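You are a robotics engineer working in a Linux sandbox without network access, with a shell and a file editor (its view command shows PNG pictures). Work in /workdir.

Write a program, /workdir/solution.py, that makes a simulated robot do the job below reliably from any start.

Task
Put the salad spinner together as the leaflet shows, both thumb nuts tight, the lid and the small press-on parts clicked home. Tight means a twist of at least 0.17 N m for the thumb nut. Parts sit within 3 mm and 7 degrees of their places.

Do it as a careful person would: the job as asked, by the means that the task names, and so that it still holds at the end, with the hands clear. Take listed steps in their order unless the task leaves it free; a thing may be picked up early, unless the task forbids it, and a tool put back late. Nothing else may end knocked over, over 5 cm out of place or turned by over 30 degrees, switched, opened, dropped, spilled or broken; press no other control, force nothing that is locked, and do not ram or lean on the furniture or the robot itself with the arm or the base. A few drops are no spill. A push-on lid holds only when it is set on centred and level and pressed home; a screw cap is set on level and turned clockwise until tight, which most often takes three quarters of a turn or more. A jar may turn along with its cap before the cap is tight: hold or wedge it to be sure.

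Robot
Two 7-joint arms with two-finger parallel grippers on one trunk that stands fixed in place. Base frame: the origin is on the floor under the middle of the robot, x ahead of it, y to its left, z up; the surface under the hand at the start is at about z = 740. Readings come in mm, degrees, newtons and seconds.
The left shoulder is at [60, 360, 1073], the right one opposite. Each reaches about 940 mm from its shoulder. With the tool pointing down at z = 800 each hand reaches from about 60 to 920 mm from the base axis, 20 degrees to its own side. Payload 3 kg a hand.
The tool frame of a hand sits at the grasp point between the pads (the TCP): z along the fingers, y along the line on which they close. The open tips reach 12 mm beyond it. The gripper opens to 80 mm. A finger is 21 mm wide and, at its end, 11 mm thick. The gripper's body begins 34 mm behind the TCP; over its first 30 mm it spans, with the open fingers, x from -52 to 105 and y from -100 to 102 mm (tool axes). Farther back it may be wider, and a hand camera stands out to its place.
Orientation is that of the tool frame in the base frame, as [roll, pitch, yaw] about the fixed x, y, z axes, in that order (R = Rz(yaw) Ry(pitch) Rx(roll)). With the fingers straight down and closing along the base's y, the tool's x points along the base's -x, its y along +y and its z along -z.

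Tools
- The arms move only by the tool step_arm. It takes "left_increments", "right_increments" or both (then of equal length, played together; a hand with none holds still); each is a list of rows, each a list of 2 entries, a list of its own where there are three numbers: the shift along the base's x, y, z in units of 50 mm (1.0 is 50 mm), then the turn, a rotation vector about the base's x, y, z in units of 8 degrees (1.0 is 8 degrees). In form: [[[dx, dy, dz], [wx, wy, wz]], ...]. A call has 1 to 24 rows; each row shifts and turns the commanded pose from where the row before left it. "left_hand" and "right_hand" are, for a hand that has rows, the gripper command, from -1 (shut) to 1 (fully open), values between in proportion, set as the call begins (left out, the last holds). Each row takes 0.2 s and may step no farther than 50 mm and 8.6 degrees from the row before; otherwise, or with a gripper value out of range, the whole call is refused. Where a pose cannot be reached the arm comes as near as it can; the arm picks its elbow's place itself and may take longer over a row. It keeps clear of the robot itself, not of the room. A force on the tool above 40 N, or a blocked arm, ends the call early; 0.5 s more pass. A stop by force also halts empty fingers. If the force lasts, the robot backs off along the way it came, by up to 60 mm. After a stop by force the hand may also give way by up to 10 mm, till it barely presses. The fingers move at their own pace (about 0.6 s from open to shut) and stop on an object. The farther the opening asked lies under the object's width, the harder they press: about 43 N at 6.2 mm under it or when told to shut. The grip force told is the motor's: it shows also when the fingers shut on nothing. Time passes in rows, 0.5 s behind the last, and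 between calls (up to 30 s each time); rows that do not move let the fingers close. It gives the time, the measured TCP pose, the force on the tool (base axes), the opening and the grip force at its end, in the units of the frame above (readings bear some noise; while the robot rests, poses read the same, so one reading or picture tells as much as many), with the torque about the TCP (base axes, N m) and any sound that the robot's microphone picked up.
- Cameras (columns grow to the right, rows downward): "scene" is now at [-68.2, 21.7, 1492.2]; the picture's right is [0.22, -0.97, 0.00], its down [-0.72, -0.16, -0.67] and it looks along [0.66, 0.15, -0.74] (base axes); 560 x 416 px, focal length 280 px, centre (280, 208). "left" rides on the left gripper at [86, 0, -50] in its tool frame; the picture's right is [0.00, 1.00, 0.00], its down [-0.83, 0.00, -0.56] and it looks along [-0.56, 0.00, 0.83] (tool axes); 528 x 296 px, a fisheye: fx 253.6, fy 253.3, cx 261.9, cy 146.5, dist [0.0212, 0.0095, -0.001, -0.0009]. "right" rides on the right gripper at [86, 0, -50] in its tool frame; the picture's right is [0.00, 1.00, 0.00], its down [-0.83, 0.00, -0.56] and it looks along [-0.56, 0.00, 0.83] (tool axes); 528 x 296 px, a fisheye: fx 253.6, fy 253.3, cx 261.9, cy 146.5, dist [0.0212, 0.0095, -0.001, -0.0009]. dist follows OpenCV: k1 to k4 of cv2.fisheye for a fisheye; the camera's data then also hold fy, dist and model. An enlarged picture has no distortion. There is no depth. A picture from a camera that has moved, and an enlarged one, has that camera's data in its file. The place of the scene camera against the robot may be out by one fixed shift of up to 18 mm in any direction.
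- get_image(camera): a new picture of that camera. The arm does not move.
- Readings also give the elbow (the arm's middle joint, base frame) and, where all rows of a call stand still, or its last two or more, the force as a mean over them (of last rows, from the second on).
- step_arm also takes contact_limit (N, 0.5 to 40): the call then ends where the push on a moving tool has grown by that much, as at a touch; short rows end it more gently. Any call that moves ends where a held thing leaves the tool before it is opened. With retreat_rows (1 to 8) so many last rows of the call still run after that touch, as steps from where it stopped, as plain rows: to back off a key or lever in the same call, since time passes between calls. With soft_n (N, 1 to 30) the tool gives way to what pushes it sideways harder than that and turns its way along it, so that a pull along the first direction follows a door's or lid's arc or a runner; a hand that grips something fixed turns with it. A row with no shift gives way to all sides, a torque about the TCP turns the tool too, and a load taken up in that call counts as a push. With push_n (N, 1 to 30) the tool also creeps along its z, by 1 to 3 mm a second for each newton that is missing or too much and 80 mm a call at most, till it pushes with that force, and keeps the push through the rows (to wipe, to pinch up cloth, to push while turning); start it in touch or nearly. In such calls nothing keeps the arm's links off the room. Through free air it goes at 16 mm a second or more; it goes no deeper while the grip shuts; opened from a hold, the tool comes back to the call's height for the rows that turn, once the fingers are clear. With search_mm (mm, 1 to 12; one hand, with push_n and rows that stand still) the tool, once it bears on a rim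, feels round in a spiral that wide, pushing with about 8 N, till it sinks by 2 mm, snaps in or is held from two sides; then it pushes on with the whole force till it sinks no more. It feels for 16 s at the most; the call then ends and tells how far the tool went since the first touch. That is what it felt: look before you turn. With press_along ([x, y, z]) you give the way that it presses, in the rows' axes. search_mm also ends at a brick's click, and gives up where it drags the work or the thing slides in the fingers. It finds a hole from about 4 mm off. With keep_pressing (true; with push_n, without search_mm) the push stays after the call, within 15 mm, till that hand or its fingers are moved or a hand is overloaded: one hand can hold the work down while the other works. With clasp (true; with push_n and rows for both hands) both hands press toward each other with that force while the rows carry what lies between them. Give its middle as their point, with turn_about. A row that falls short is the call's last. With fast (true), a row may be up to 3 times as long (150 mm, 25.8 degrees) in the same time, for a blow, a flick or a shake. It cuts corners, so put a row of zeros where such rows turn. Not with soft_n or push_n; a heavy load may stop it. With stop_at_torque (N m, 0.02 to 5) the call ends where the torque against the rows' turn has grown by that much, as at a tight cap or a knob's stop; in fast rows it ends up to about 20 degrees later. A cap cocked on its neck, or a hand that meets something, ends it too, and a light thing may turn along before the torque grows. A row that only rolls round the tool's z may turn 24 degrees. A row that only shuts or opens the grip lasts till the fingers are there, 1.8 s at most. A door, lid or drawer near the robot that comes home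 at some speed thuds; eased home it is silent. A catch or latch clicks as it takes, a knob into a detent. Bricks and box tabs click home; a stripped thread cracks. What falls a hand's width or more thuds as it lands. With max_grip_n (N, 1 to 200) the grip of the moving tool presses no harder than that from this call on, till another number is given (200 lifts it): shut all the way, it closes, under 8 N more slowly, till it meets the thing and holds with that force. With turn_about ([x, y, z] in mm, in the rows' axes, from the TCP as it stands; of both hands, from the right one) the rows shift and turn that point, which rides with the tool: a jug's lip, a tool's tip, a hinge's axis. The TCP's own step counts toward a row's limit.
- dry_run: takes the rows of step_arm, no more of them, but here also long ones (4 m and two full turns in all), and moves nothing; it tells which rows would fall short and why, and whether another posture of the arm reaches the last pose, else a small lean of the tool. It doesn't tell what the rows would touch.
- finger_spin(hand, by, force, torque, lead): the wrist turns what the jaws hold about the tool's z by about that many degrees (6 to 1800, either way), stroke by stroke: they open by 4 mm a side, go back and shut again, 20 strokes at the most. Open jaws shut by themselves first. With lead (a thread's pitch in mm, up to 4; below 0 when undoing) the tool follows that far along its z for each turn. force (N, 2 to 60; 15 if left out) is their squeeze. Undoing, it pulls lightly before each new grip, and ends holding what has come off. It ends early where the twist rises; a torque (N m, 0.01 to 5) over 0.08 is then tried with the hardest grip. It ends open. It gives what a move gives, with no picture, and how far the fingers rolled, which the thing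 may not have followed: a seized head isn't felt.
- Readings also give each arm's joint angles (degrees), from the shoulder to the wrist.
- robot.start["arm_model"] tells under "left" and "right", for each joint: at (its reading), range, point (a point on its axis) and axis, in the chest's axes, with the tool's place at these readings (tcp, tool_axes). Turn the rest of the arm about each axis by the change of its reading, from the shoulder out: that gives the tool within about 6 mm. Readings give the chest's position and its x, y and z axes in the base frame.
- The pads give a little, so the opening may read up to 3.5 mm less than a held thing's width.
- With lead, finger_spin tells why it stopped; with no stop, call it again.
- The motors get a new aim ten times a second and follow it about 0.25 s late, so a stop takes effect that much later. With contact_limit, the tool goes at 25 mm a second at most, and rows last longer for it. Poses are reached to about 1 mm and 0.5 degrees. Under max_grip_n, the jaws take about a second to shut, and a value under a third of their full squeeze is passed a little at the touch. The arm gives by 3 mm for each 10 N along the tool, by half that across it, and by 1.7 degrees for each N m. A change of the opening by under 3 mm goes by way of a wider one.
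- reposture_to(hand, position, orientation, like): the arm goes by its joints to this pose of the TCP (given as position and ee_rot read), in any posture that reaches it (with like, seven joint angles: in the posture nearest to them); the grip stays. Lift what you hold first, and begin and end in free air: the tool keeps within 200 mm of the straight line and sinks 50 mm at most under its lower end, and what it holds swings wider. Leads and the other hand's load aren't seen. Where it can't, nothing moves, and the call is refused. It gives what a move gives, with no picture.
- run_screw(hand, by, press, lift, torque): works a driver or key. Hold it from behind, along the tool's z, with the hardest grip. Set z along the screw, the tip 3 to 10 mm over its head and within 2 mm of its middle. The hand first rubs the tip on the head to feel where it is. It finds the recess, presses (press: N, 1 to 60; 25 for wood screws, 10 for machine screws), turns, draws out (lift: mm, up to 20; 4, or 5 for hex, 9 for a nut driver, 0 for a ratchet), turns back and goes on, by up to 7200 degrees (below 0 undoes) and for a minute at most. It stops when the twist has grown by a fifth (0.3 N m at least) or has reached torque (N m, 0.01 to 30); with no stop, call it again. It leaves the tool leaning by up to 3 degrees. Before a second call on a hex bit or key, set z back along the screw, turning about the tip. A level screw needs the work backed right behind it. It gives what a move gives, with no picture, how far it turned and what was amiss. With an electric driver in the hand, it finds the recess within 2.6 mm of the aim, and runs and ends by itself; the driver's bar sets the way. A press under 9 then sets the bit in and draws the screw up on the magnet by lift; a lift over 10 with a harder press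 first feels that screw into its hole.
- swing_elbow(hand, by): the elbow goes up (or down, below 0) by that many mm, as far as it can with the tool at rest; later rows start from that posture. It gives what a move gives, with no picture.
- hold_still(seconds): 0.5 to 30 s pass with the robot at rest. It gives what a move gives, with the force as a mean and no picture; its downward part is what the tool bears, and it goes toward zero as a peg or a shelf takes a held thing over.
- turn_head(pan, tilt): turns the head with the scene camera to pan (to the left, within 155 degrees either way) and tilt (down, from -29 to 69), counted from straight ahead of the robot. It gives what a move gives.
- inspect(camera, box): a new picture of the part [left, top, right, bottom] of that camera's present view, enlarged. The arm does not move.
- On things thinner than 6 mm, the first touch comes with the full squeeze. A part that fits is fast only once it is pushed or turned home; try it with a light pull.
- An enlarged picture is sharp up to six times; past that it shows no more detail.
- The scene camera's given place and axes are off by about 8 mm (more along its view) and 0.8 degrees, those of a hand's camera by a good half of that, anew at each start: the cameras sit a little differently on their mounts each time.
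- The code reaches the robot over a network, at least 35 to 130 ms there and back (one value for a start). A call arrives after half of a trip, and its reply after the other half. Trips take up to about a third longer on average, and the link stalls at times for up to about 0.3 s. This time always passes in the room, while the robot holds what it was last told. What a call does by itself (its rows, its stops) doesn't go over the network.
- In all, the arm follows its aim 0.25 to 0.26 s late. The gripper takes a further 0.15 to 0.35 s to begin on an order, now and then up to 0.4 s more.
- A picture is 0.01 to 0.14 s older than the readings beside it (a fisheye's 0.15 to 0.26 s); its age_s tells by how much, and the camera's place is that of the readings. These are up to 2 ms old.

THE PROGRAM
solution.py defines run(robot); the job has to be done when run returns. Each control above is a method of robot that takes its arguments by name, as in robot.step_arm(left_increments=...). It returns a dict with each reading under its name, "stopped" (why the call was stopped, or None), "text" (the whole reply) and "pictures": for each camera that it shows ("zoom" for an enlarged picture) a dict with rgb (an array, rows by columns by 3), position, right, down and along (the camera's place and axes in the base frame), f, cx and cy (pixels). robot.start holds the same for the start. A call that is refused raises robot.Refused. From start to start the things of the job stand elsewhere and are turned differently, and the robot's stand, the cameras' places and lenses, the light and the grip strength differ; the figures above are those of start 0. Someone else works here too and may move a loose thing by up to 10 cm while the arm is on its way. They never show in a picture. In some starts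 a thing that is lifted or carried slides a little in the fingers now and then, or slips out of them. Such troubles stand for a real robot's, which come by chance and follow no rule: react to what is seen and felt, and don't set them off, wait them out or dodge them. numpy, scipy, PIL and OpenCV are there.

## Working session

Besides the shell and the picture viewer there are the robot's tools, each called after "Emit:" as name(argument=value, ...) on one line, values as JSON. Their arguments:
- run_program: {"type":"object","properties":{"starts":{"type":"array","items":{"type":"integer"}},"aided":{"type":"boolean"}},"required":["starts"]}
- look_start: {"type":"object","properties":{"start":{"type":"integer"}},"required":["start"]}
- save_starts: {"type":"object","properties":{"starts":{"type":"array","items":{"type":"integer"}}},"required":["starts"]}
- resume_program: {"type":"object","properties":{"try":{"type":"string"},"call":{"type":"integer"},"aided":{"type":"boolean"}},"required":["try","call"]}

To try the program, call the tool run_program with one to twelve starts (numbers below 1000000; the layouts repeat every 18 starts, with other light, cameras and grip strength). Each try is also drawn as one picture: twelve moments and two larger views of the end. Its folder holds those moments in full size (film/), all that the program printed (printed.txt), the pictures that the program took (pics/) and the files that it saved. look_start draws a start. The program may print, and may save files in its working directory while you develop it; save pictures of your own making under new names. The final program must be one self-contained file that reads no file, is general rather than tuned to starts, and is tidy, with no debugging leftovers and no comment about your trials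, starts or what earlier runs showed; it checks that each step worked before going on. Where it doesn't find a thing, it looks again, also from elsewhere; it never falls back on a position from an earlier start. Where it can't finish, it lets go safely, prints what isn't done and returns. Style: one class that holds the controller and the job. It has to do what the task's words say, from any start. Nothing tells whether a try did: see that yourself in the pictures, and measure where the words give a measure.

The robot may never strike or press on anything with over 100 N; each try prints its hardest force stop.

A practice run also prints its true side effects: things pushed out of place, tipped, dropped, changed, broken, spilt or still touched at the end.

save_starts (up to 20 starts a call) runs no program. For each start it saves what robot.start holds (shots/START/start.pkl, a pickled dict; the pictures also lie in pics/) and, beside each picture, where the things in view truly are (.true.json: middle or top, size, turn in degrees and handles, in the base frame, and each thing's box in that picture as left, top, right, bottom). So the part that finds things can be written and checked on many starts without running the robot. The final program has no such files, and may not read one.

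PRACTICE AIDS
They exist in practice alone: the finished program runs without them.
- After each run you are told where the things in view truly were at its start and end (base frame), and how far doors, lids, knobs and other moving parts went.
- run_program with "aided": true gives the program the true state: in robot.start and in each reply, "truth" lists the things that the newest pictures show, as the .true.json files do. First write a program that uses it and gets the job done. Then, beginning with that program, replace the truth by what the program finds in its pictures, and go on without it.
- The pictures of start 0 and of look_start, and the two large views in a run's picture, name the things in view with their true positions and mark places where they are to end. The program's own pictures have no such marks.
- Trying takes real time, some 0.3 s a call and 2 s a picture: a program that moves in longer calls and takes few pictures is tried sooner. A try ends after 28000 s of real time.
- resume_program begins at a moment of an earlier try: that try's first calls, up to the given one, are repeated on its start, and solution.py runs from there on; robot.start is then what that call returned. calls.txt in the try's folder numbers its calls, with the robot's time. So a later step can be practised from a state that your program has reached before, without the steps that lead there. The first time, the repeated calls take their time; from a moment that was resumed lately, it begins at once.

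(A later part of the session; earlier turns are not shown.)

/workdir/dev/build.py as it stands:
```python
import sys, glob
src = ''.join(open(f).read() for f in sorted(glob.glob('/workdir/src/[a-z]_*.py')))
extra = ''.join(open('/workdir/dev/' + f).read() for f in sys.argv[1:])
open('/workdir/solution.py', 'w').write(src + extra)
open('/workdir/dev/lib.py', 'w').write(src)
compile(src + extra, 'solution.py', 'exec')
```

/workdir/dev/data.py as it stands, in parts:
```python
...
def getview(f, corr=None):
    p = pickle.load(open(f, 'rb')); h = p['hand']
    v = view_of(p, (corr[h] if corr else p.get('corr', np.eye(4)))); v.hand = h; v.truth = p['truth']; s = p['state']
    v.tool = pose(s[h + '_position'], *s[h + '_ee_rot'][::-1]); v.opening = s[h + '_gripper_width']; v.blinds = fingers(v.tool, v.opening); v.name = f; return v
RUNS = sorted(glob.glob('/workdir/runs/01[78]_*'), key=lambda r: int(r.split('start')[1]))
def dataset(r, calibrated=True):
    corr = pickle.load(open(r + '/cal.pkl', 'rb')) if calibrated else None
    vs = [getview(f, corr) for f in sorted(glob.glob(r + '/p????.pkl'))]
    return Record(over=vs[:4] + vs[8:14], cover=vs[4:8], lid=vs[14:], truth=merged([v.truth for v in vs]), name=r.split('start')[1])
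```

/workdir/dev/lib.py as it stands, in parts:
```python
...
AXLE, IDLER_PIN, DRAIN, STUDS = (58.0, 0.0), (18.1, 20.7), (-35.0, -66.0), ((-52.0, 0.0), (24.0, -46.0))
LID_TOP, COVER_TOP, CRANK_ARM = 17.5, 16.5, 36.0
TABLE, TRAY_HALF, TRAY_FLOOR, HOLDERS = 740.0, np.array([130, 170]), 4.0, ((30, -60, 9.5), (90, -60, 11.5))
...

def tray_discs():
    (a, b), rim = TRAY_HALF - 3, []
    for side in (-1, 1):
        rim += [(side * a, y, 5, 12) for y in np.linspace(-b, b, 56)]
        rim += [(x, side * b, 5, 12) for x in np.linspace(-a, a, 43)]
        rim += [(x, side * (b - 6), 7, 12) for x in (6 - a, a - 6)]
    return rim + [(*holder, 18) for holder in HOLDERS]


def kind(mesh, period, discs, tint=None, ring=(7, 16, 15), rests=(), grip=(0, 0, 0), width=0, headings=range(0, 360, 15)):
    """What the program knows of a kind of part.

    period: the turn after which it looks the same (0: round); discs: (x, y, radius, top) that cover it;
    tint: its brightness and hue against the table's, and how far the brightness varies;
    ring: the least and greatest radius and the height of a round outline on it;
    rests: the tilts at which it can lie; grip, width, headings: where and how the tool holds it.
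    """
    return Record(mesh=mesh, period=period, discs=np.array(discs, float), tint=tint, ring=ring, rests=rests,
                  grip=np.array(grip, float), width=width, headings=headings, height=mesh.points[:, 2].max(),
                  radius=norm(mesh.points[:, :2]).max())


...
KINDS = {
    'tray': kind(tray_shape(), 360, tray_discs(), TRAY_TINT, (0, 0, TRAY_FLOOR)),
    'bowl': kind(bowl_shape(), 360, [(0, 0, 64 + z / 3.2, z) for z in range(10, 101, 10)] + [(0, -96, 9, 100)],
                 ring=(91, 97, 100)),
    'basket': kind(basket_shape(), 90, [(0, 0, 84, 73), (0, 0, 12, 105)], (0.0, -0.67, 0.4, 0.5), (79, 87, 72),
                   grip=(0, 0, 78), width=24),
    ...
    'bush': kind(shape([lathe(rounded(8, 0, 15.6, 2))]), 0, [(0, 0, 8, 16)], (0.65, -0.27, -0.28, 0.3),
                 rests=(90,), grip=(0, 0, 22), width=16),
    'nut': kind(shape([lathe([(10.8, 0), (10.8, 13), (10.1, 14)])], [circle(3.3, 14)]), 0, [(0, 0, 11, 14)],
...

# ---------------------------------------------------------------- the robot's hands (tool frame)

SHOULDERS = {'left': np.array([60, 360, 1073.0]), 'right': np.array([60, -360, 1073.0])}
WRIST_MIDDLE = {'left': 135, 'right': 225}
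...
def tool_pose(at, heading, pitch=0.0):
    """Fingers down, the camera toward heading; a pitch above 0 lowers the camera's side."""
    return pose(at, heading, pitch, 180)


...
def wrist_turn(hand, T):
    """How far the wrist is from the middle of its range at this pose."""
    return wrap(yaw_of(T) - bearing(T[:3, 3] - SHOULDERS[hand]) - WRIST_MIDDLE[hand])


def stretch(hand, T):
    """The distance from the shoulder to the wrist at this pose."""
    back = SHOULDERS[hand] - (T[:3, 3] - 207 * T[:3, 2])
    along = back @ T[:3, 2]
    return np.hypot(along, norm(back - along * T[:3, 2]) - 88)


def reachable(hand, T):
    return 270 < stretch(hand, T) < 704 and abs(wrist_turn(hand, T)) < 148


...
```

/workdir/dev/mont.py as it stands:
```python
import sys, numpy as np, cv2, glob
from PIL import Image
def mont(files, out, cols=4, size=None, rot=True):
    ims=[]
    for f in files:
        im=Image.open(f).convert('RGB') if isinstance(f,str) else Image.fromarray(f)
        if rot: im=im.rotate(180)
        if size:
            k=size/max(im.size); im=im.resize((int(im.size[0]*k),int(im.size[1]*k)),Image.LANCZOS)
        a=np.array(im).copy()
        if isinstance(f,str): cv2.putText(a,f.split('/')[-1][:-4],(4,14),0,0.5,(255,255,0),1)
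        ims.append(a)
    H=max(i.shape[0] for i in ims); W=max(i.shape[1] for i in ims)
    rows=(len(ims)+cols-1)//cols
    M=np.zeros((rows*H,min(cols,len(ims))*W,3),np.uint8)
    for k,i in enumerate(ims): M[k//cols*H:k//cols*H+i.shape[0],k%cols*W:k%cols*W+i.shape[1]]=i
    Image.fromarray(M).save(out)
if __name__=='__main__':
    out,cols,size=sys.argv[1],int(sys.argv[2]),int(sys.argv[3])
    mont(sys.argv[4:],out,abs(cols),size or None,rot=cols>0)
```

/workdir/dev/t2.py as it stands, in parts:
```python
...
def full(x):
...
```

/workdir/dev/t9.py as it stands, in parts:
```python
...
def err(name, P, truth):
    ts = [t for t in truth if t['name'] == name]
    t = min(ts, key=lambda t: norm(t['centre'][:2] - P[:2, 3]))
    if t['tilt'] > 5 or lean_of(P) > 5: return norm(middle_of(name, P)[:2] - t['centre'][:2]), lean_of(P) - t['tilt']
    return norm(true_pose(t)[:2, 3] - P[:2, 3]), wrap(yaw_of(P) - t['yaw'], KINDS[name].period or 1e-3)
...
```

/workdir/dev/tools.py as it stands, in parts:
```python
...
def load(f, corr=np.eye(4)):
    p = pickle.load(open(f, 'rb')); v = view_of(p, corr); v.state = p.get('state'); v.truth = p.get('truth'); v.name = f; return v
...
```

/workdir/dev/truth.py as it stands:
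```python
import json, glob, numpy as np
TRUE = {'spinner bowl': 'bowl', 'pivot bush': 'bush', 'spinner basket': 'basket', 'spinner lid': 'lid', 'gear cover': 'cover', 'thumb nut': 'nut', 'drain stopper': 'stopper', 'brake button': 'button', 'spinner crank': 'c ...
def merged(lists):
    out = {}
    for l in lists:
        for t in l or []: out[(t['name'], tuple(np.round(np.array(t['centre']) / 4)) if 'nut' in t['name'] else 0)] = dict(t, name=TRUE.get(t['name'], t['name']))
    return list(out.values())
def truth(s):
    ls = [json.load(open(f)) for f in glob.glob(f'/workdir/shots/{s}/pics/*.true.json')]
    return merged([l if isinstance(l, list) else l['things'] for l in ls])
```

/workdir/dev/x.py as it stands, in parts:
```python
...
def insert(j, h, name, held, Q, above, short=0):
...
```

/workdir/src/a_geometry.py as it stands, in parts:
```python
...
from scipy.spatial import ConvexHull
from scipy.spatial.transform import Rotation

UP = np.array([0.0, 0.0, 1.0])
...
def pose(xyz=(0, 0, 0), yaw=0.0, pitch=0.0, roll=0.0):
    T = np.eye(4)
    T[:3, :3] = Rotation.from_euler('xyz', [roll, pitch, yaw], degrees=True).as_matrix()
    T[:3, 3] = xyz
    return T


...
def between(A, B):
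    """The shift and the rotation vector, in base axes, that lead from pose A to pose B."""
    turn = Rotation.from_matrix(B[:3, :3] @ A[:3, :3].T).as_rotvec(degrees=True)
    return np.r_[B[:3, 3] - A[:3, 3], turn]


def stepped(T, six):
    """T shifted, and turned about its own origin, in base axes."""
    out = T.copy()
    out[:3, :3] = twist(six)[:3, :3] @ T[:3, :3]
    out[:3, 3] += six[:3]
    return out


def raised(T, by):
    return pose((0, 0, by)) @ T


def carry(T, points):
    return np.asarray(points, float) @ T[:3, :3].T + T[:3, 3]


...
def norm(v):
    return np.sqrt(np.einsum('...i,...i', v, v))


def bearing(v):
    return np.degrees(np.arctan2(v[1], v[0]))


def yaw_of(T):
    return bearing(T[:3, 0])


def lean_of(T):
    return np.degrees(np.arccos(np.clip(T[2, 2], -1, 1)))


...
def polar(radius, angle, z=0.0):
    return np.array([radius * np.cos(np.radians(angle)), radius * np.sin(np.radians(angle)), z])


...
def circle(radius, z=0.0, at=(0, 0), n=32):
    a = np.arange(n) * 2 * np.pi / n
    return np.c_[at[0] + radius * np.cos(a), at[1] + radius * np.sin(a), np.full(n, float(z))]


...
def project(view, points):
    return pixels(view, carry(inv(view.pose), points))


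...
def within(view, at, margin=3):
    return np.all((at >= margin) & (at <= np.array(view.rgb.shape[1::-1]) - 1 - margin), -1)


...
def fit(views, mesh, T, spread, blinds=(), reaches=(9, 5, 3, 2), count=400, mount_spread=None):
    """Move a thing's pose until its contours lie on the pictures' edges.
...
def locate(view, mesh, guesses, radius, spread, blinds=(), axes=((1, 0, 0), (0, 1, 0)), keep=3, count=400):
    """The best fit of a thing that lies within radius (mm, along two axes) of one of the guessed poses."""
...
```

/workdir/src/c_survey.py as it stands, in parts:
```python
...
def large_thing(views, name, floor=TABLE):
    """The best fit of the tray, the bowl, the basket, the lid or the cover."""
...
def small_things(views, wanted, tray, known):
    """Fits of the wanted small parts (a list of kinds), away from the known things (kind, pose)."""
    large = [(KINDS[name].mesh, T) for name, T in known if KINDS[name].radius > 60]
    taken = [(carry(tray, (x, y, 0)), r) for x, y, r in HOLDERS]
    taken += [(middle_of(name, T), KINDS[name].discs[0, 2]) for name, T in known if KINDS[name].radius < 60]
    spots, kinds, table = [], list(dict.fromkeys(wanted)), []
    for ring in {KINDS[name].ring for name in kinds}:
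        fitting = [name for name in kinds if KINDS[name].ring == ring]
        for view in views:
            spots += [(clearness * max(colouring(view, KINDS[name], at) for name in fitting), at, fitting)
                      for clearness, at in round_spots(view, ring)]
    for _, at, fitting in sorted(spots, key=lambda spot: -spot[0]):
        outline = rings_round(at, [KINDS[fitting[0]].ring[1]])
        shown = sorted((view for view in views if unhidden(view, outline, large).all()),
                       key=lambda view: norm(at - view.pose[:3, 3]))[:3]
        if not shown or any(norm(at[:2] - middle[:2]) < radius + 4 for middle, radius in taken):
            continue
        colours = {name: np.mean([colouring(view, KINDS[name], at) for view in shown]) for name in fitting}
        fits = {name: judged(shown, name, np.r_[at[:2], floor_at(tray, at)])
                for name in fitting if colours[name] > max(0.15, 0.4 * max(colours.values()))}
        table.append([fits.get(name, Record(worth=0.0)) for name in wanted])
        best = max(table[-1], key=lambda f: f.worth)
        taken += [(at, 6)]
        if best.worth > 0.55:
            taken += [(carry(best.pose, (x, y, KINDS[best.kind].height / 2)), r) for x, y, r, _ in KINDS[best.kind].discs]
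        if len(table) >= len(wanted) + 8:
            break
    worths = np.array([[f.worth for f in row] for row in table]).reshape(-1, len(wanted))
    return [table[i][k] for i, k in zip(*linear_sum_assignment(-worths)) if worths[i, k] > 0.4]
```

View /workdir/v/m.png

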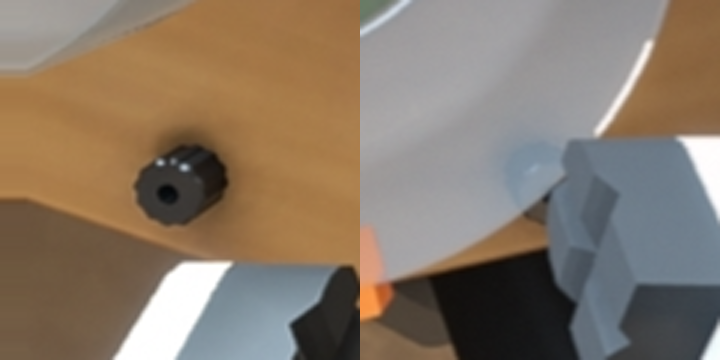

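```bash
cd /workdir && sed -i 's/if unhidden(view, outline, large).all()),/if unhidden(view, outline, large).mean() > 0.75),/' src/c_survey.py && cat >> src/c_survey.py <<'E'


def calibrated(views, name, T):
    """The fit of a part and of the camera's place on the hand, from pictures taken round the part."""
    mesh = KINDS[name].mesh
    fits = [locate(view, mesh, [T], 20, [6, 6, 12, 0, 0, 3], keep=2) for view in views]
    slopes, misses = [np.c_[np.zeros((3, 3)), 0.05 * np.eye(3)]], [np.zeros(3)]
    for view, f in zip(views, fits):
        slopes.append(f.score * np.c_[np.eye(3), -view.pose[:3, :3]] * [1, 1, 0, 1, 1, 1])
        misses.append(f.score * between(T, f.pose)[:3])
    start = np.linalg.lstsq(np.vstack(slopes), np.concatenate(misses), rcond=None)[0]
    moved = [Record(**{**vars(view), 'pose': view.pose @ pose(start[3:])}) for view in views]
    T = stepped(T, np.r_[start[:3], 0, 0, np.median([between(T, f.pose)[5] for f in fits])])
    f = fit(moved, mesh, T, [8, 8, 0, 0, 0, 3], (), (20, 14, 9, 5, 3, 2, 2), 500, [5, 5, 6, 0.5, 0.5, 0.5])
    f.mount = pose(start[3:]) @ f.mount
    return f
E
cd dev; cat > t12.py <<'E'
from data import *
from multiprocessing import Pool
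from t9 import err
cv2.setNumThreads(1)
def one(r):
    D = dataset(r, False) if 0 else None
    corr = {'left': np.eye(4), 'right': np.eye(4)}; old = pickle.load(open(r + '/cal.pkl', 'rb'))
    vs = [getview(f, corr) for f in sorted(glob.glob(r + '/p????.pkl'))]; truth = merged([v.truth for v in vs]); out = r.split('start')[1]
    for n, over, close, h in (('cover', vs[:4], vs[4:8], 'right'), ('lid', vs[8:14], vs[14:], 'left')):
        t0 = time.time(); f = large_thing(over, n, TABLE + 4 * (n == 'cover'))
        g = calibrated(close, n, f.pose)
        out += f" | {n} {f.score:.2f} {np.array(err(n, f.pose, truth))} -> {g.score:.2f} {np.array(err(n, g.pose, truth))} d {norm(between(old[h], g.mount)[:3]):.1f} {time.time()-t0:.1f}s"
    return out
if __name__ == '__main__':
    print('\n'.join(Pool(2).map(one, RUNS)))
E
export OMP_NUM_THREADS=1 OPENBLAS_NUM_THREADS=1; python build.py; timeout 280 python t12.py; timeout 290 python t9.py | head -15
```

```text
0 | cover 0.56 [3.01 0.16] -> 0.88 [0.8  0.17] d 0.1 2.5s | lid 0.40 [ 4.14 -0.31] -> 0.83 [ 0.39 -0.13] d 0.1 1.8s
1 | cover 0.90 [ 0.65 -0.02] -> 0.77 [0.6  0.24] d 0.0 2.5s | lid 0.53 [5.75 0.06] -> 0.86 [ 0.3  -0.08] d 0.2 1.8s
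2 | cover 0.57 [0.92 0.52] -> 0.63 [1.49 0.05] d 0.0 2.0s | lid 0.87 [4.01 0.23] -> 0.87 [0.68 0.49] d 0.2 1.2s
3 | cover 0.61 [ 2.1  -0.58] -> 0.82 [ 0.76 -0.97] d 0.1 1.7s | lid 0.62 [ 2.3 -0.5] -> 0.82 [ 0.38 -0.64] d 0.0 1.2s
4 | cover 0.82 [ 7.23 -0.06] -> 0.84 [ 0.41 -0.51] d 0.2 1.7s | lid 0.37 [1.29 0.24] -> 0.80 [ 0.5  -0.56] d 0.0 1.3s
5 | cover 0.74 [4.21 0.01] -> 0.78 [1.12 0.78] d 0.2 1.6s | lid 0.40 [ 2.37 -0.89] -> 0.81 [0.11 0.46] d 0.1 1.2s
6 | cover 0.84 [0.6  0.23] -> 0.81 [0.72 0.6 ] d 0.0 2.4s | lid 0.86 [10.38  0.64] -> 0.83 [0.83 0.5 ] d 0.1 1.6s
7 | cover 0.34 [ 5.23 -2.06] -> 0.78 [ 0.46 -0.54] d 0.1 1.7s | lid 0.55 [6.59 1.18] -> 0.85 [0.42 0.49] d 0.2 1.4s
8 | cover 0.46 [ 3.18 -0.51] -> 0.83 [0.73 0.6 ] d 0.2 1.6s | lid 0.51 [5.33 0.6 ] -> 0.79 [0.49 0.56] d 0.2 1.1s
9 | cover 0.49 [4.95 0.56] -> 0.80 [ 0.97 -0.2 ] d 0.2 1.5s | lid 0.42 [4.1  0.56] -> 0.83 [ 0.24 -0.32] d 0.2 1.4s
10 | cover 0.66 [4.97 0.5 ] -> 0.84 [0.81 0.51] d 0.1 1.5s | lid 0.45 [ 4.5  -0.31] -> 0.79 [ 0.37 -0.86] d 0.3 1.1s
13 | cover 0.76 [6.48 0.08] -> 0.81 [1.18 0.09] d 0.3 1.5s | lid 0.55 [ 5.28 -0.37] -> 0.80 [ 0.74 -0.02] d 0.1 1.1s
14 | cover 0.77 [6.98 0.32] -> 0.84 [0.38 0.21] d 0.2 1.6s | lid 0.63 [ 6.21 -0.19] -> 0.83 [ 0.54 -0.13] d 0.3 1.1s
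15 | cover 0.54 [ 4.12 -0.11] -> 0.82 [ 0.64 -0.23] d 0.1 1.6s | lid 0.50 [2.33 1.1 ] -> 0.85 [0.89 0.59] d 0.0 1.2s
16 | cover 0.49 [4.83 0.25] -> 0.85 [0.82 0.21] d 0.1 1.5s | lid 0.40 [1.97 0.07] -> 0.76 [0.87 0.22] d 0.0 1.1s
0 missing [] 4.0 12.8 s []
1 missing [] 3.7 15.8 s [('large gear', 0.49, 0.33, -15.01)]
2 missing [] 3.8 12.9 s []
3 missing [] 4.1 14.5 s []
4 missing [] 4.5 16.8 s []
5 missing [] 5.6 12.9 s []
6 missing [] 4.9 13.0 s []
7 missing [] 4.7 15.2 s [('bowl', 0.46, 1.11, -0.13)]
8 missing [] 4.0 11.6 s [('cap', 0.55, 5.14, -0.0)]
9 missing [] 4.4 12.0 s [('stopper', 0.59, 2.75, 60.0)]
10 missing [] 4.0 13.8 s [('stopper', 0.65, 3.32, 60.0)]
13 missing [] 4.2 12.0 s []
14 missing [] 3.7 12.3 s []
15 missing [] 3.7 13.7 s [('bowl', 0.49, 1.13, 0.04)]
16 missing [] 3.7 12.3 s []
```

```bash
cd /workdir/dev && export OMP_NUM_THREADS=1 OPENBLAS_NUM_THREADS=1; python - <<'E'
from data import *
from truth import truth
for r in RUNS:
    vs=[pickle.load(open(f,'rb'))['truth'] for f in sorted(glob.glob(r+'/p????.pkl'))]; T=merged(vs)
    L=[t for t in T if t['name']=='leaflet'][0]
    pickle.dump(T,open(r+'/truth.pkl','wb'))
    far=sorted([(t['centre'][0],t['name'],t['centre'][1]) for t in T if t['name'] in KINDS and KINDS[t['name']].radius<60])[-1]
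    tr=[t for t in T if t['name']=='tray'][0]
    print(r.split('start')[1], {k:v for k,v in L.items() if k not in('name','box')}, far, tr['centre'][0]+130, [t['name'] for t in T if t['name'] not in KINDS and t['name']!='leaflet'])
for s in (11,12,17): print(s,[(t['name'],t['centre'][:2],t.get('tilt')) for t in truth(s)])
E
```

```text
0 {'centre': [979.0, 293.0, 873.0], 'size': [420.0, 193.0, 265.0], 'yaw': -89.0, 'tilt': 0, 'foot_top_z': [740.0, 1005.0]} (846.0, 'grip', 8.0) 775.0 ['red napkin']
1 {'centre': [1056.0, 272.0, 873.0], 'size': [420.0, 193.0, 265.0], 'yaw': -88.0, 'tilt': 0, 'foot_top_z': [740.0, 1005.0]} (878.0, 'crank', 115.0) 825.0 ['red napkin']
2 {'centre': [1005.0, 295.0, 873.0], 'size': [420.0, 193.0, 265.0], 'yaw': -97.0, 'tilt': 0, 'foot_top_z': [740.0, 1005.0]} (812.0, 'idler gear', 98.0) 840.0 ['red napkin']
3 {'centre': [993.0, 91.0, 873.0], 'size': [420.0, 193.0, 265.0], 'yaw': -97.0, 'tilt': 0, 'foot_top_z': [740.0, 1005.0]} (823.0, 'idler gear', 96.0) 788.0 ['red napkin']
4 {'centre': [999.0, 75.0, 873.0], 'size': [420.0, 193.0, 265.0], 'yaw': -87.0, 'tilt': 0, 'foot_top_z': [740.0, 1005.0]} (663.0, 'cap', -32.0) 775.0 ['red napkin']
5 {'centre': [1002.0, 239.0, 873.0], 'size': [420.0, 193.0, 265.0], 'yaw': -95.0, 'tilt': 0, 'foot_top_z': [740.0, 1005.0]} (759.0, 'nut', 153.0) 775.0 ['red napkin']
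6 {'centre': [995.0, 197.0, 873.0], 'size': [420.0, 193.0, 265.0], 'yaw': -92.0, 'tilt': 0, 'foot_top_z': [740.0, 1005.0]} (847.0, 'crank', 62.0) 775.0 ['red napkin']
7 {'centre': [1030.0, 219.0, 873.0], 'size': [420.0, 193.0, 265.0], 'yaw': -98.0, 'tilt': 0, 'foot_top_z': [740.0, 1005.0]} (833.0, 'crank', 156.0) 825.0 ['red napkin']
8 {'centre': [982.0, 90.0, 873.0], 'size': [420.0, 193.0, 265.0], 'yaw': -93.0, 'tilt': 0, 'foot_top_z': [740.0, 1005.0]} (840.0, 'grip', -79.0) 775.0 ['red napkin']
9 {'centre': [1002.0, 281.0, 873.0], 'size': [420.0, 193.0, 265.0], 'yaw': -92.0, 'tilt': 0, 'foot_top_z': [740.0, 1005.0]} (857.0, 'grip', 84.0) 775.0 ['red napkin']
10 {'centre': [939.0, 66.0, 873.0], 'size': [420.0, 193.0, 265.0], 'yaw': -89.0, 'tilt': 0, 'foot_top_z': [740.0, 1005.0]} (795.0, 'idler gear', -3.0) 725.0 ['red napkin']
13 {'centre': [994.0, 385.0, 873.0], 'size': [420.0, 193.0, 265.0], 'yaw': -90.0, 'tilt': 0, 'foot_top_z': [740.0, 1005.0]} (804.0, 'large gear', 183.0) 775.0 ['red napkin']
14 {'centre': [942.0, 111.0, 873.0], 'size': [420.0, 193.0, 265.0], 'yaw': -87.0, 'tilt': 0, 'foot_top_z': [740.0, 1005.0]} (827.0, 'grip', -147.0) 775.0 ['red napkin']
15 {'centre': [1040.0, 162.0, 873.0], 'size': [420.0, 193.0, 265.0], 'yaw': -88.0, 'tilt': 0, 'foot_top_z': [740.0, 1005.0]} (877.0, 'crank', 309.0) 825.0 ['red napkin']
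16 {'centre': [916.0, 160.0, 873.0], 'size': [420.0, 193.0, 265.0], 'yaw': -91.0, 'tilt': 0, 'foot_top_z': [740.0, 1005.0]} (831.0, 'nut', -121.0) 675.0 ['red napkin']
11 [('bowl', [677.0, 218.0], 0), ('bush', [509.0, -178.0], 0), ('basket', [784.0, 561.0], 0), ('small gear', [434.0, 237.0], 0), ('idler gear', [434.0, 173.0], 0), ('large gear', [805.0, -32.0], 0), ('cover', [695.0, -114.0], 0), ('crank', [425.0, 100.0], 0), ('lid', [532.0, 480.0], 0), ('nut', [617.0, -142.0], 0), ('nut', [409.0, -119.0], 0), ('button', [788.0, -154.0], 0), ('stopper', [664.0, -231.0], 0), ('cap', [473.0, -268.0], 0), ('grip', [587.0, -282.0], 0), ('tray', [595.0, -114.0], 0)]
12 [('bowl', [576.0, 221.0], 0), ('bush', [552.0, 42.0], 0), ('basket', [823.0, 555.0], 0), ('small gear', [624.0, -104.0], 0), ('idler gear', [780.0, 55.0], 0), ('large gear', [757.0, -320.0], 0), ('cover', [745.0, -114.0], 0), ('crank', [764.0, 166.0], 0), ('lid', [606.0, 492.0], 0), ('nut', [452.0, -177.0], 0), ('nut', [836.0, 32.0], 0), ('button', [500.0, -334.0], 0), ('stopper', [715.0, 111.0], 0), ('cap', [523.0, -47.0], 0), ('grip', [644.0, -160.0], 0), ('tray', [645.0, -114.0], 0)]
17 [('bowl', [625.0, 275.0], 0), ('bush', [524.0, -78.0], 0), ('basket', [846.0, 701.0], 0), ('small gear', [648.0, -96.0], 0), ('idler gear', [531.0, 27.0], 0), ('large gear', [821.0, 358.0], 0), ('cover', [753.0, 16.0], 0), ('crank', [625.0, 24.0], 0), ('lid', [573.0, 620.0], 0), ('nut', [452.0, 119.0], 0), ('nut', [519.0, -178.0], 0), ('button', [465.0, 34.0], 0), ('stopper', [571.0, -132.0], 0), ('cap', [455.0, 194.0], 0), ('grip', [704.0, -104.0], 0), ('tray', [645.0, -14.0], 0)]
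```

View /workdir/v/leaf0.png

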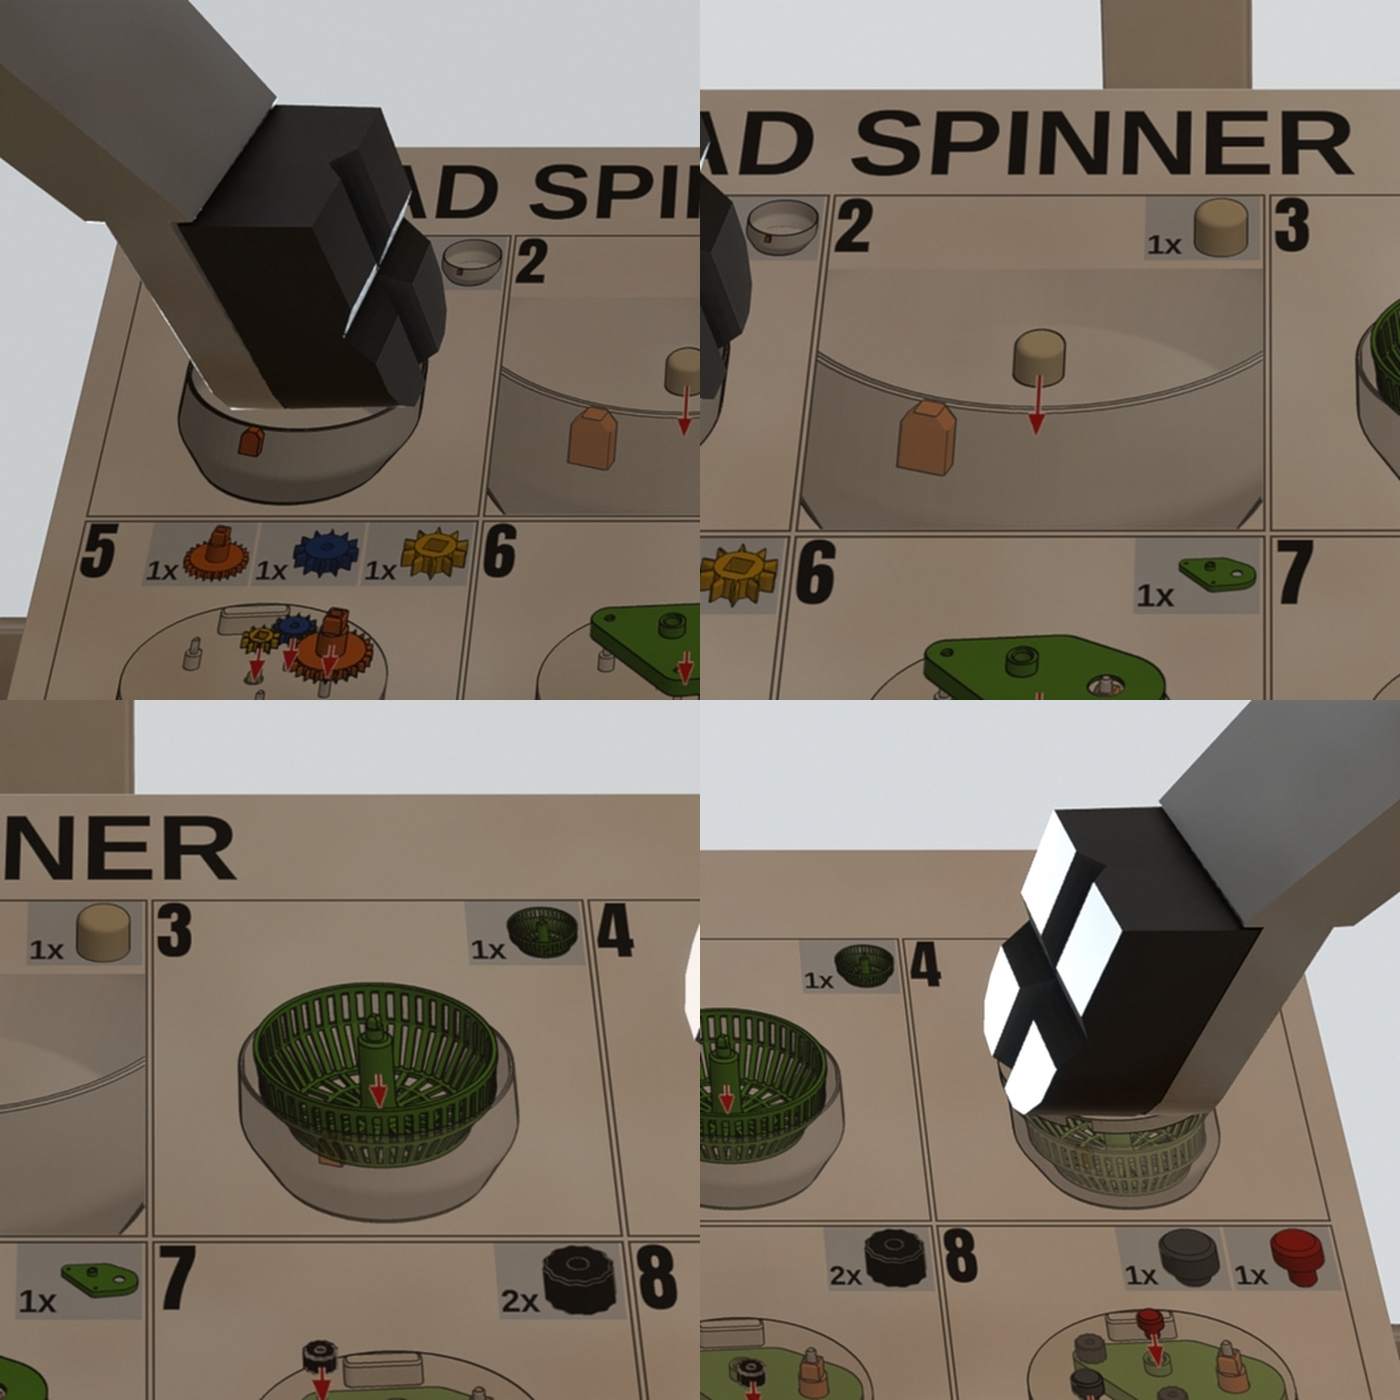

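```bash
cd /workdir/dev && export OMP_NUM_THREADS=1 OPENBLAS_NUM_THREADS=1; python - <<'E'
from data import *
ims=[]
for k,idx in ((8,(1,5)),(10,(1,6)),(14,(1,6))):
    D=dataset(RUNS[k]); L=[t for t in D.truth if t['name']=='leaflet'][0]; P=pose((*L['centre'][:2],740),L['yaw'])
    for i in idx:
        v=D.over[i]; im=v.rgb.copy()
        for z,ys,c in ((0,(-96.5,96.5),(0,255,255)),(265,(0,0),(255,0,255))):
            q=[carry(P,(x,y,z)) for x,y in ((-210,ys[0]),(210,ys[0]),(210,ys[1]),(-210,ys[1]))]
            for a,b in zip(q,q[1:]+q[:1]):
                for u in project(v,np.linspace(a,b,80)):
                    if within(v,u): cv2.circle(im,tuple(map(int,u)),1,c,-1)
        ims.append(cv2.resize(im[::-1,::-1].copy(),(400,400)))
mont(ims,'/workdir/v/m.png',3,rot=False)
E
```

```text
(no output)
```

View /workdir/v/m.png

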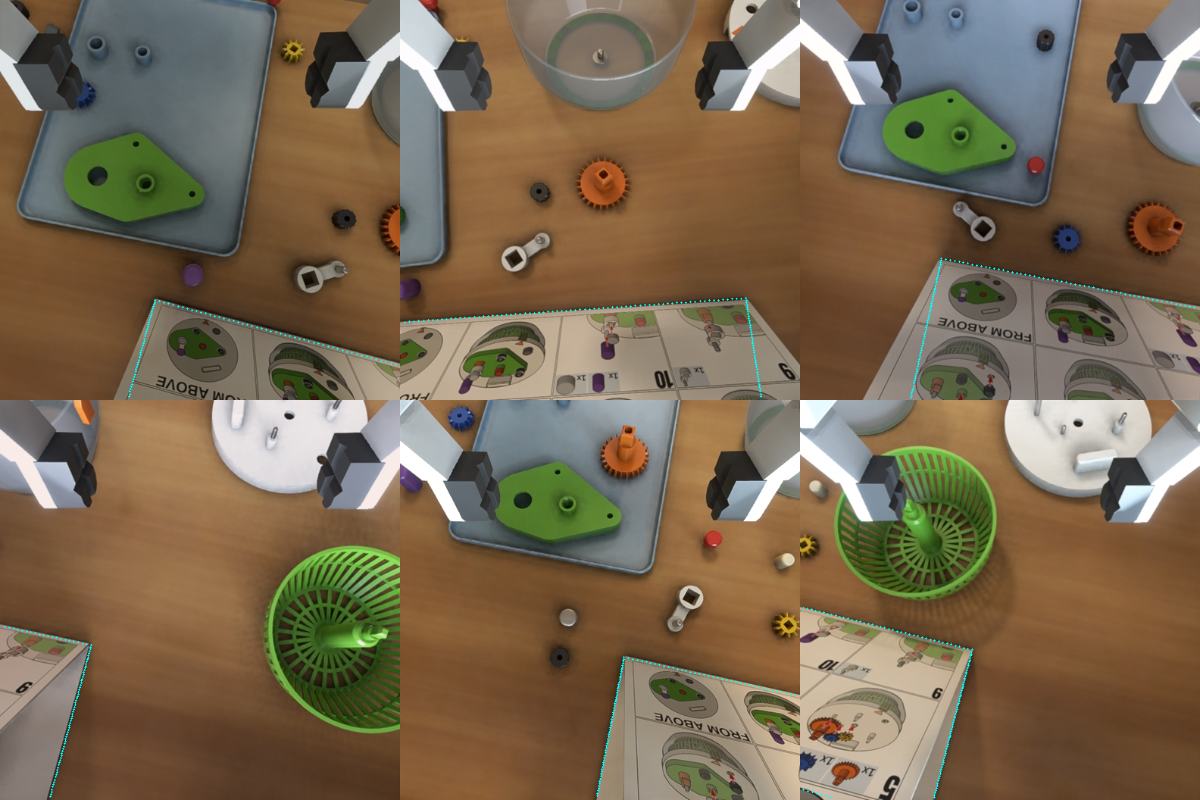

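```bash
cd /workdir
python - <<'E'
p='src/b_parts.py'; s=open(p).read()
a=s.index("def tray_discs():"); b=s.index("def kind(")
s=s[:a]+'''def tray_discs():
    a, b = TRAY_HALF - 3.5
    rim = [(side * a, y, 3.5, 11) for side in (-1, 1) for y in np.linspace(14 - b, b - 14, 52)]
    rim += [(x, side * b, 3.5, 11) for side in (-1, 1) for x in np.linspace(14 - a, a - 14, 39)]
    rim += [(i * (a - 14.5 + x), k * (b - 14.5 + y), 3.5, 11) for i in (-1, 1) for k in (-1, 1)
            for x, y, _ in circle(14.5, n=16)[1:4]]
    return rim + [(*holder, 18) for holder in HOLDERS]


'''+s[b:]
s=s.replace("rests=(90,), grip=(0, 0, 22), width=16)","rests=(90,), grip=(0, 0, 16), width=16)")
a=s.index("\n\n# ---------------------------------------------------------------- the robot's hands")
s=s[:a]+'''

def seat(host, at, entry, fall=0.0, clicks=False):
    """Where a part belongs on its host, how far above that they first meet, and how far it is left to fall."""
    return Record(host=host, at=np.array(at, float), entry=entry, fall=fall, clicks=clicks)


SEATS = {
    'bush': seat('bowl', (0, 0, 8.3), 37, fall=37),
    'basket': seat('bowl', (0, 0, 9.6), 16),
    'lid': seat('bowl', (0, 0, 88), 28, clicks=True),
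    'small gear': seat('basket', (0, 0, 88 + LID_TOP - 9.6), 9),
    'idler gear': seat('lid', (*IDLER_PIN, LID_TOP), 11, fall=7),
    'large gear': seat('lid', (*AXLE, LID_TOP), 58),
    'cover': seat('lid', (0, 0, LID_TOP), 58),
    'nut 1': seat('lid', (*STUDS[0], LID_TOP + COVER_TOP), 11),
    'nut 2': seat('lid', (*STUDS[1], LID_TOP + COVER_TOP), 11),
    'button': seat('cover', (0, 0, COVER_TOP - 1), 12, clicks=True),
    'stopper': seat('lid', (*DRAIN, LID_TOP - 9), 9, clicks=True),
    'crank': seat('large gear', (0, 0, 32.2), 26),
    'cap': seat('lid', (*AXLE, LID_TOP + 48.4), 10, clicks=True),
    'grip': seat('crank', (CRANK_ARM, 0, 9), 18, clicks=True),
}
TEETH = {'small gear': 10, 'idler gear': 12, 'large gear': 24}
KINDS.update({'nut 1': KINDS['nut'], 'nut 2': KINDS.pop('nut')})


def discs_of(name, T):
    """The upright discs (x, y, radius, top) that cover a part at a pose."""
    part = KINDS[name]
    if lean_of(T) > 20:
        points = carry(T, part.mesh.points)
        return np.array([[*points.mean(0)[:2], norm((points - points.mean(0))[:, :2]).max(), points[:, 2].max()]])
    return np.c_[carry(T, part.discs[:, :3] * [1, 1, 0])[:, :2], part.discs[:, 2], T[2, 3] + part.discs[:, 3]]


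def meshing_yaw(driver, A, name, at):
    """A yaw at which the teeth of a gear at a point fall between those of the driver at pose A."""
    toward = bearing(at - A[:3, 3])
    return toward + 180 + ((toward - yaw_of(A)) * TEETH[driver] - 180) / TEETH[name]
'''+s[a:]
s=s.replace('''    return 270 < stretch(hand, T) < 704 and abs(wrist_turn(hand, T)) < 148
''','''    return abs(wrist_turn(hand, T)) < 148 and all(240 < stretch(hand, raised(T, by)) < 704 for by in (0, 990 - T[2, 3]))


def sheet(x0, x1, half, z, step):
    x, y = np.meshgrid(np.linspace(x0, x1, int((x1 - x0) / step) + 2), np.linspace(-half, half, int(2 * half / step) + 2))
    return np.c_[x.ravel(), y.ravel(), np.full(x.size, z)]


HAND = np.vstack([sheet(-24, 24, 102, -36, 6), sheet(-28, 28, 102, -45, 8), sheet(-53, -24, 22, -40, 6),
                  *(sheet(-32, 32, 102, z, 13) for z in (-55, -75, -100)),
                  *(sheet(-53, 100, 22, z, 15) for z in (-65, -80, -100)),
                  carry(pose((94, 0, -62), pitch=-34), np.vstack([sheet(-14, 14, 20, z, 7) for z in (-14, 0, 14)])),
                  circle(92, -112, n=48), circle(60, -112)])


def finger_points(opening):
    one = np.vstack([sheet(-11, 11, thick / 2, z, 4) + [0, (opening + thick) / 2, 0]
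                     for thick, z in ((13, 12.3), (14, 2), (15, -10), (21, -23), (28, -36))])
    return np.vstack([one, one * [1, -1, 1]])


def arm_points(hand, T):
    """Points on the hand's body, on the wrist and under the forearm."""
    wrist = carry(T, (0, 0, -207))
    back = (SHOULDERS[hand] - wrist) / norm(SHOULDERS[hand] - wrist)
    return np.vstack([carry(T, HAND), *(circle(45, -55, n=12) + wrist + far * back for far in range(0, 300, 60))])


def clearance(points, discs, least=20.0):
    """How far the points keep from the side or the top of every disc."""
    for top in np.unique(discs[:, 3]):
        level, low = discs[discs[:, 3] == top], points[points[:, 2] < top + least]
        if len(low):
            aside = (cdist(low[:, :2], level[:, :2]) - level[:, 2]).min(1)
            least = min(least, np.maximum(aside, low[:, 2] - top).min())
    return least


def tip_depth(pitch):
    """How far the fingers reach under the TCP at a pitch."""
    return polar(1, abs(pitch))[:2] @ [12.3, 11]


def grasps(name, T, higher=0.0):
    """The tool poses that can hold a part where it rests, each as (cost, pose)."""
    part, options = KINDS[name], []
    lying = 45 < lean_of(T) < 135
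    if lying:
        at, headings = carry(T, max(17.5, part.grip[2] - 2) * UP), bearing(T[:3, 2]) + np.array([0, 180])
        at[2] = carry(T, part.mesh.points)[:, 2].min() + 2
    elif lean_of(T) > 135:
        at, headings = carry(T, (0, 0, part.height - 3)), range(0, 360, 15)
    else:
        at, headings = carry(T, part.grip) - 12.3 * UP, yaw_of(T) + np.array(part.headings)
    for pitch in range(-45, 28, 9):
        for rise in (0, 2, 4) if pitch or not higher else (higher,):
            options += [(abs(pitch) / 12 + 0.6 * rise + glare(heading),
                         tool_pose(at + (tip_depth(pitch) + rise) * UP, heading, pitch)) for heading in headings]
    return options


def glare(heading):
    """A cost for looking toward the window."""
    return max(0.0, -np.cos(np.radians(heading))) ** 2
''')
open(p,'w').write(s)
p='src/a_geometry.py'; s=open(p).read()
s=s.replace("from scipy.spatial.transform","from scipy.spatial.distance import cdist\nfrom scipy.spatial.transform")
open(p,'w').write(s)
E
grep -n "nut" src/*.py | cut -c1-140; python - <<'E'
import sys; sys.path.insert(0,'/workdir/dev')
import subprocess; subprocess.run(['python','/workdir/dev/build.py'])
from lib import *
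def meshed(yaw_a, na, alpha, nb):
    a = (alpha - yaw_a) * na / 360
    return alpha + 180 - (0.5 - a) * 360 / nb
print(meshed(13,10,48.8,12), meshing_yaw('small gear',pose(yaw=13),'idler gear',np.array([18.1,20.7,0])))
print(carry(pose((94,0,-62),pitch=-34),[[0,0,14],[14,0,14],[-14,0,14]]))
E
```

```text
src/b_parts.py:124:    'nut': kind(shape([lathe([(10.8, 0), (10.8, 13), (10.1, 14)])], [circle(3.3, 14)]), 0, [(0, 0, 11, 14)],
src/b_parts.py:150:    'nut 1': seat('lid', (*STUDS[0], LID_TOP + COVER_TOP), 11),
src/b_parts.py:151:    'nut 2': seat('lid', (*STUDS[1], LID_TOP + COVER_TOP), 11),
src/b_parts.py:159:KINDS.update({'nut 1': KINDS['nut'], 'nut 2': KINDS.pop('nut')})
243.63333333333335 243.69507365132816
[[ 86.17129935   0.         -50.39347398]
 [ 97.77782537   0.         -42.56477334]
 [ 74.56477334   0.         -58.22217463]]
```

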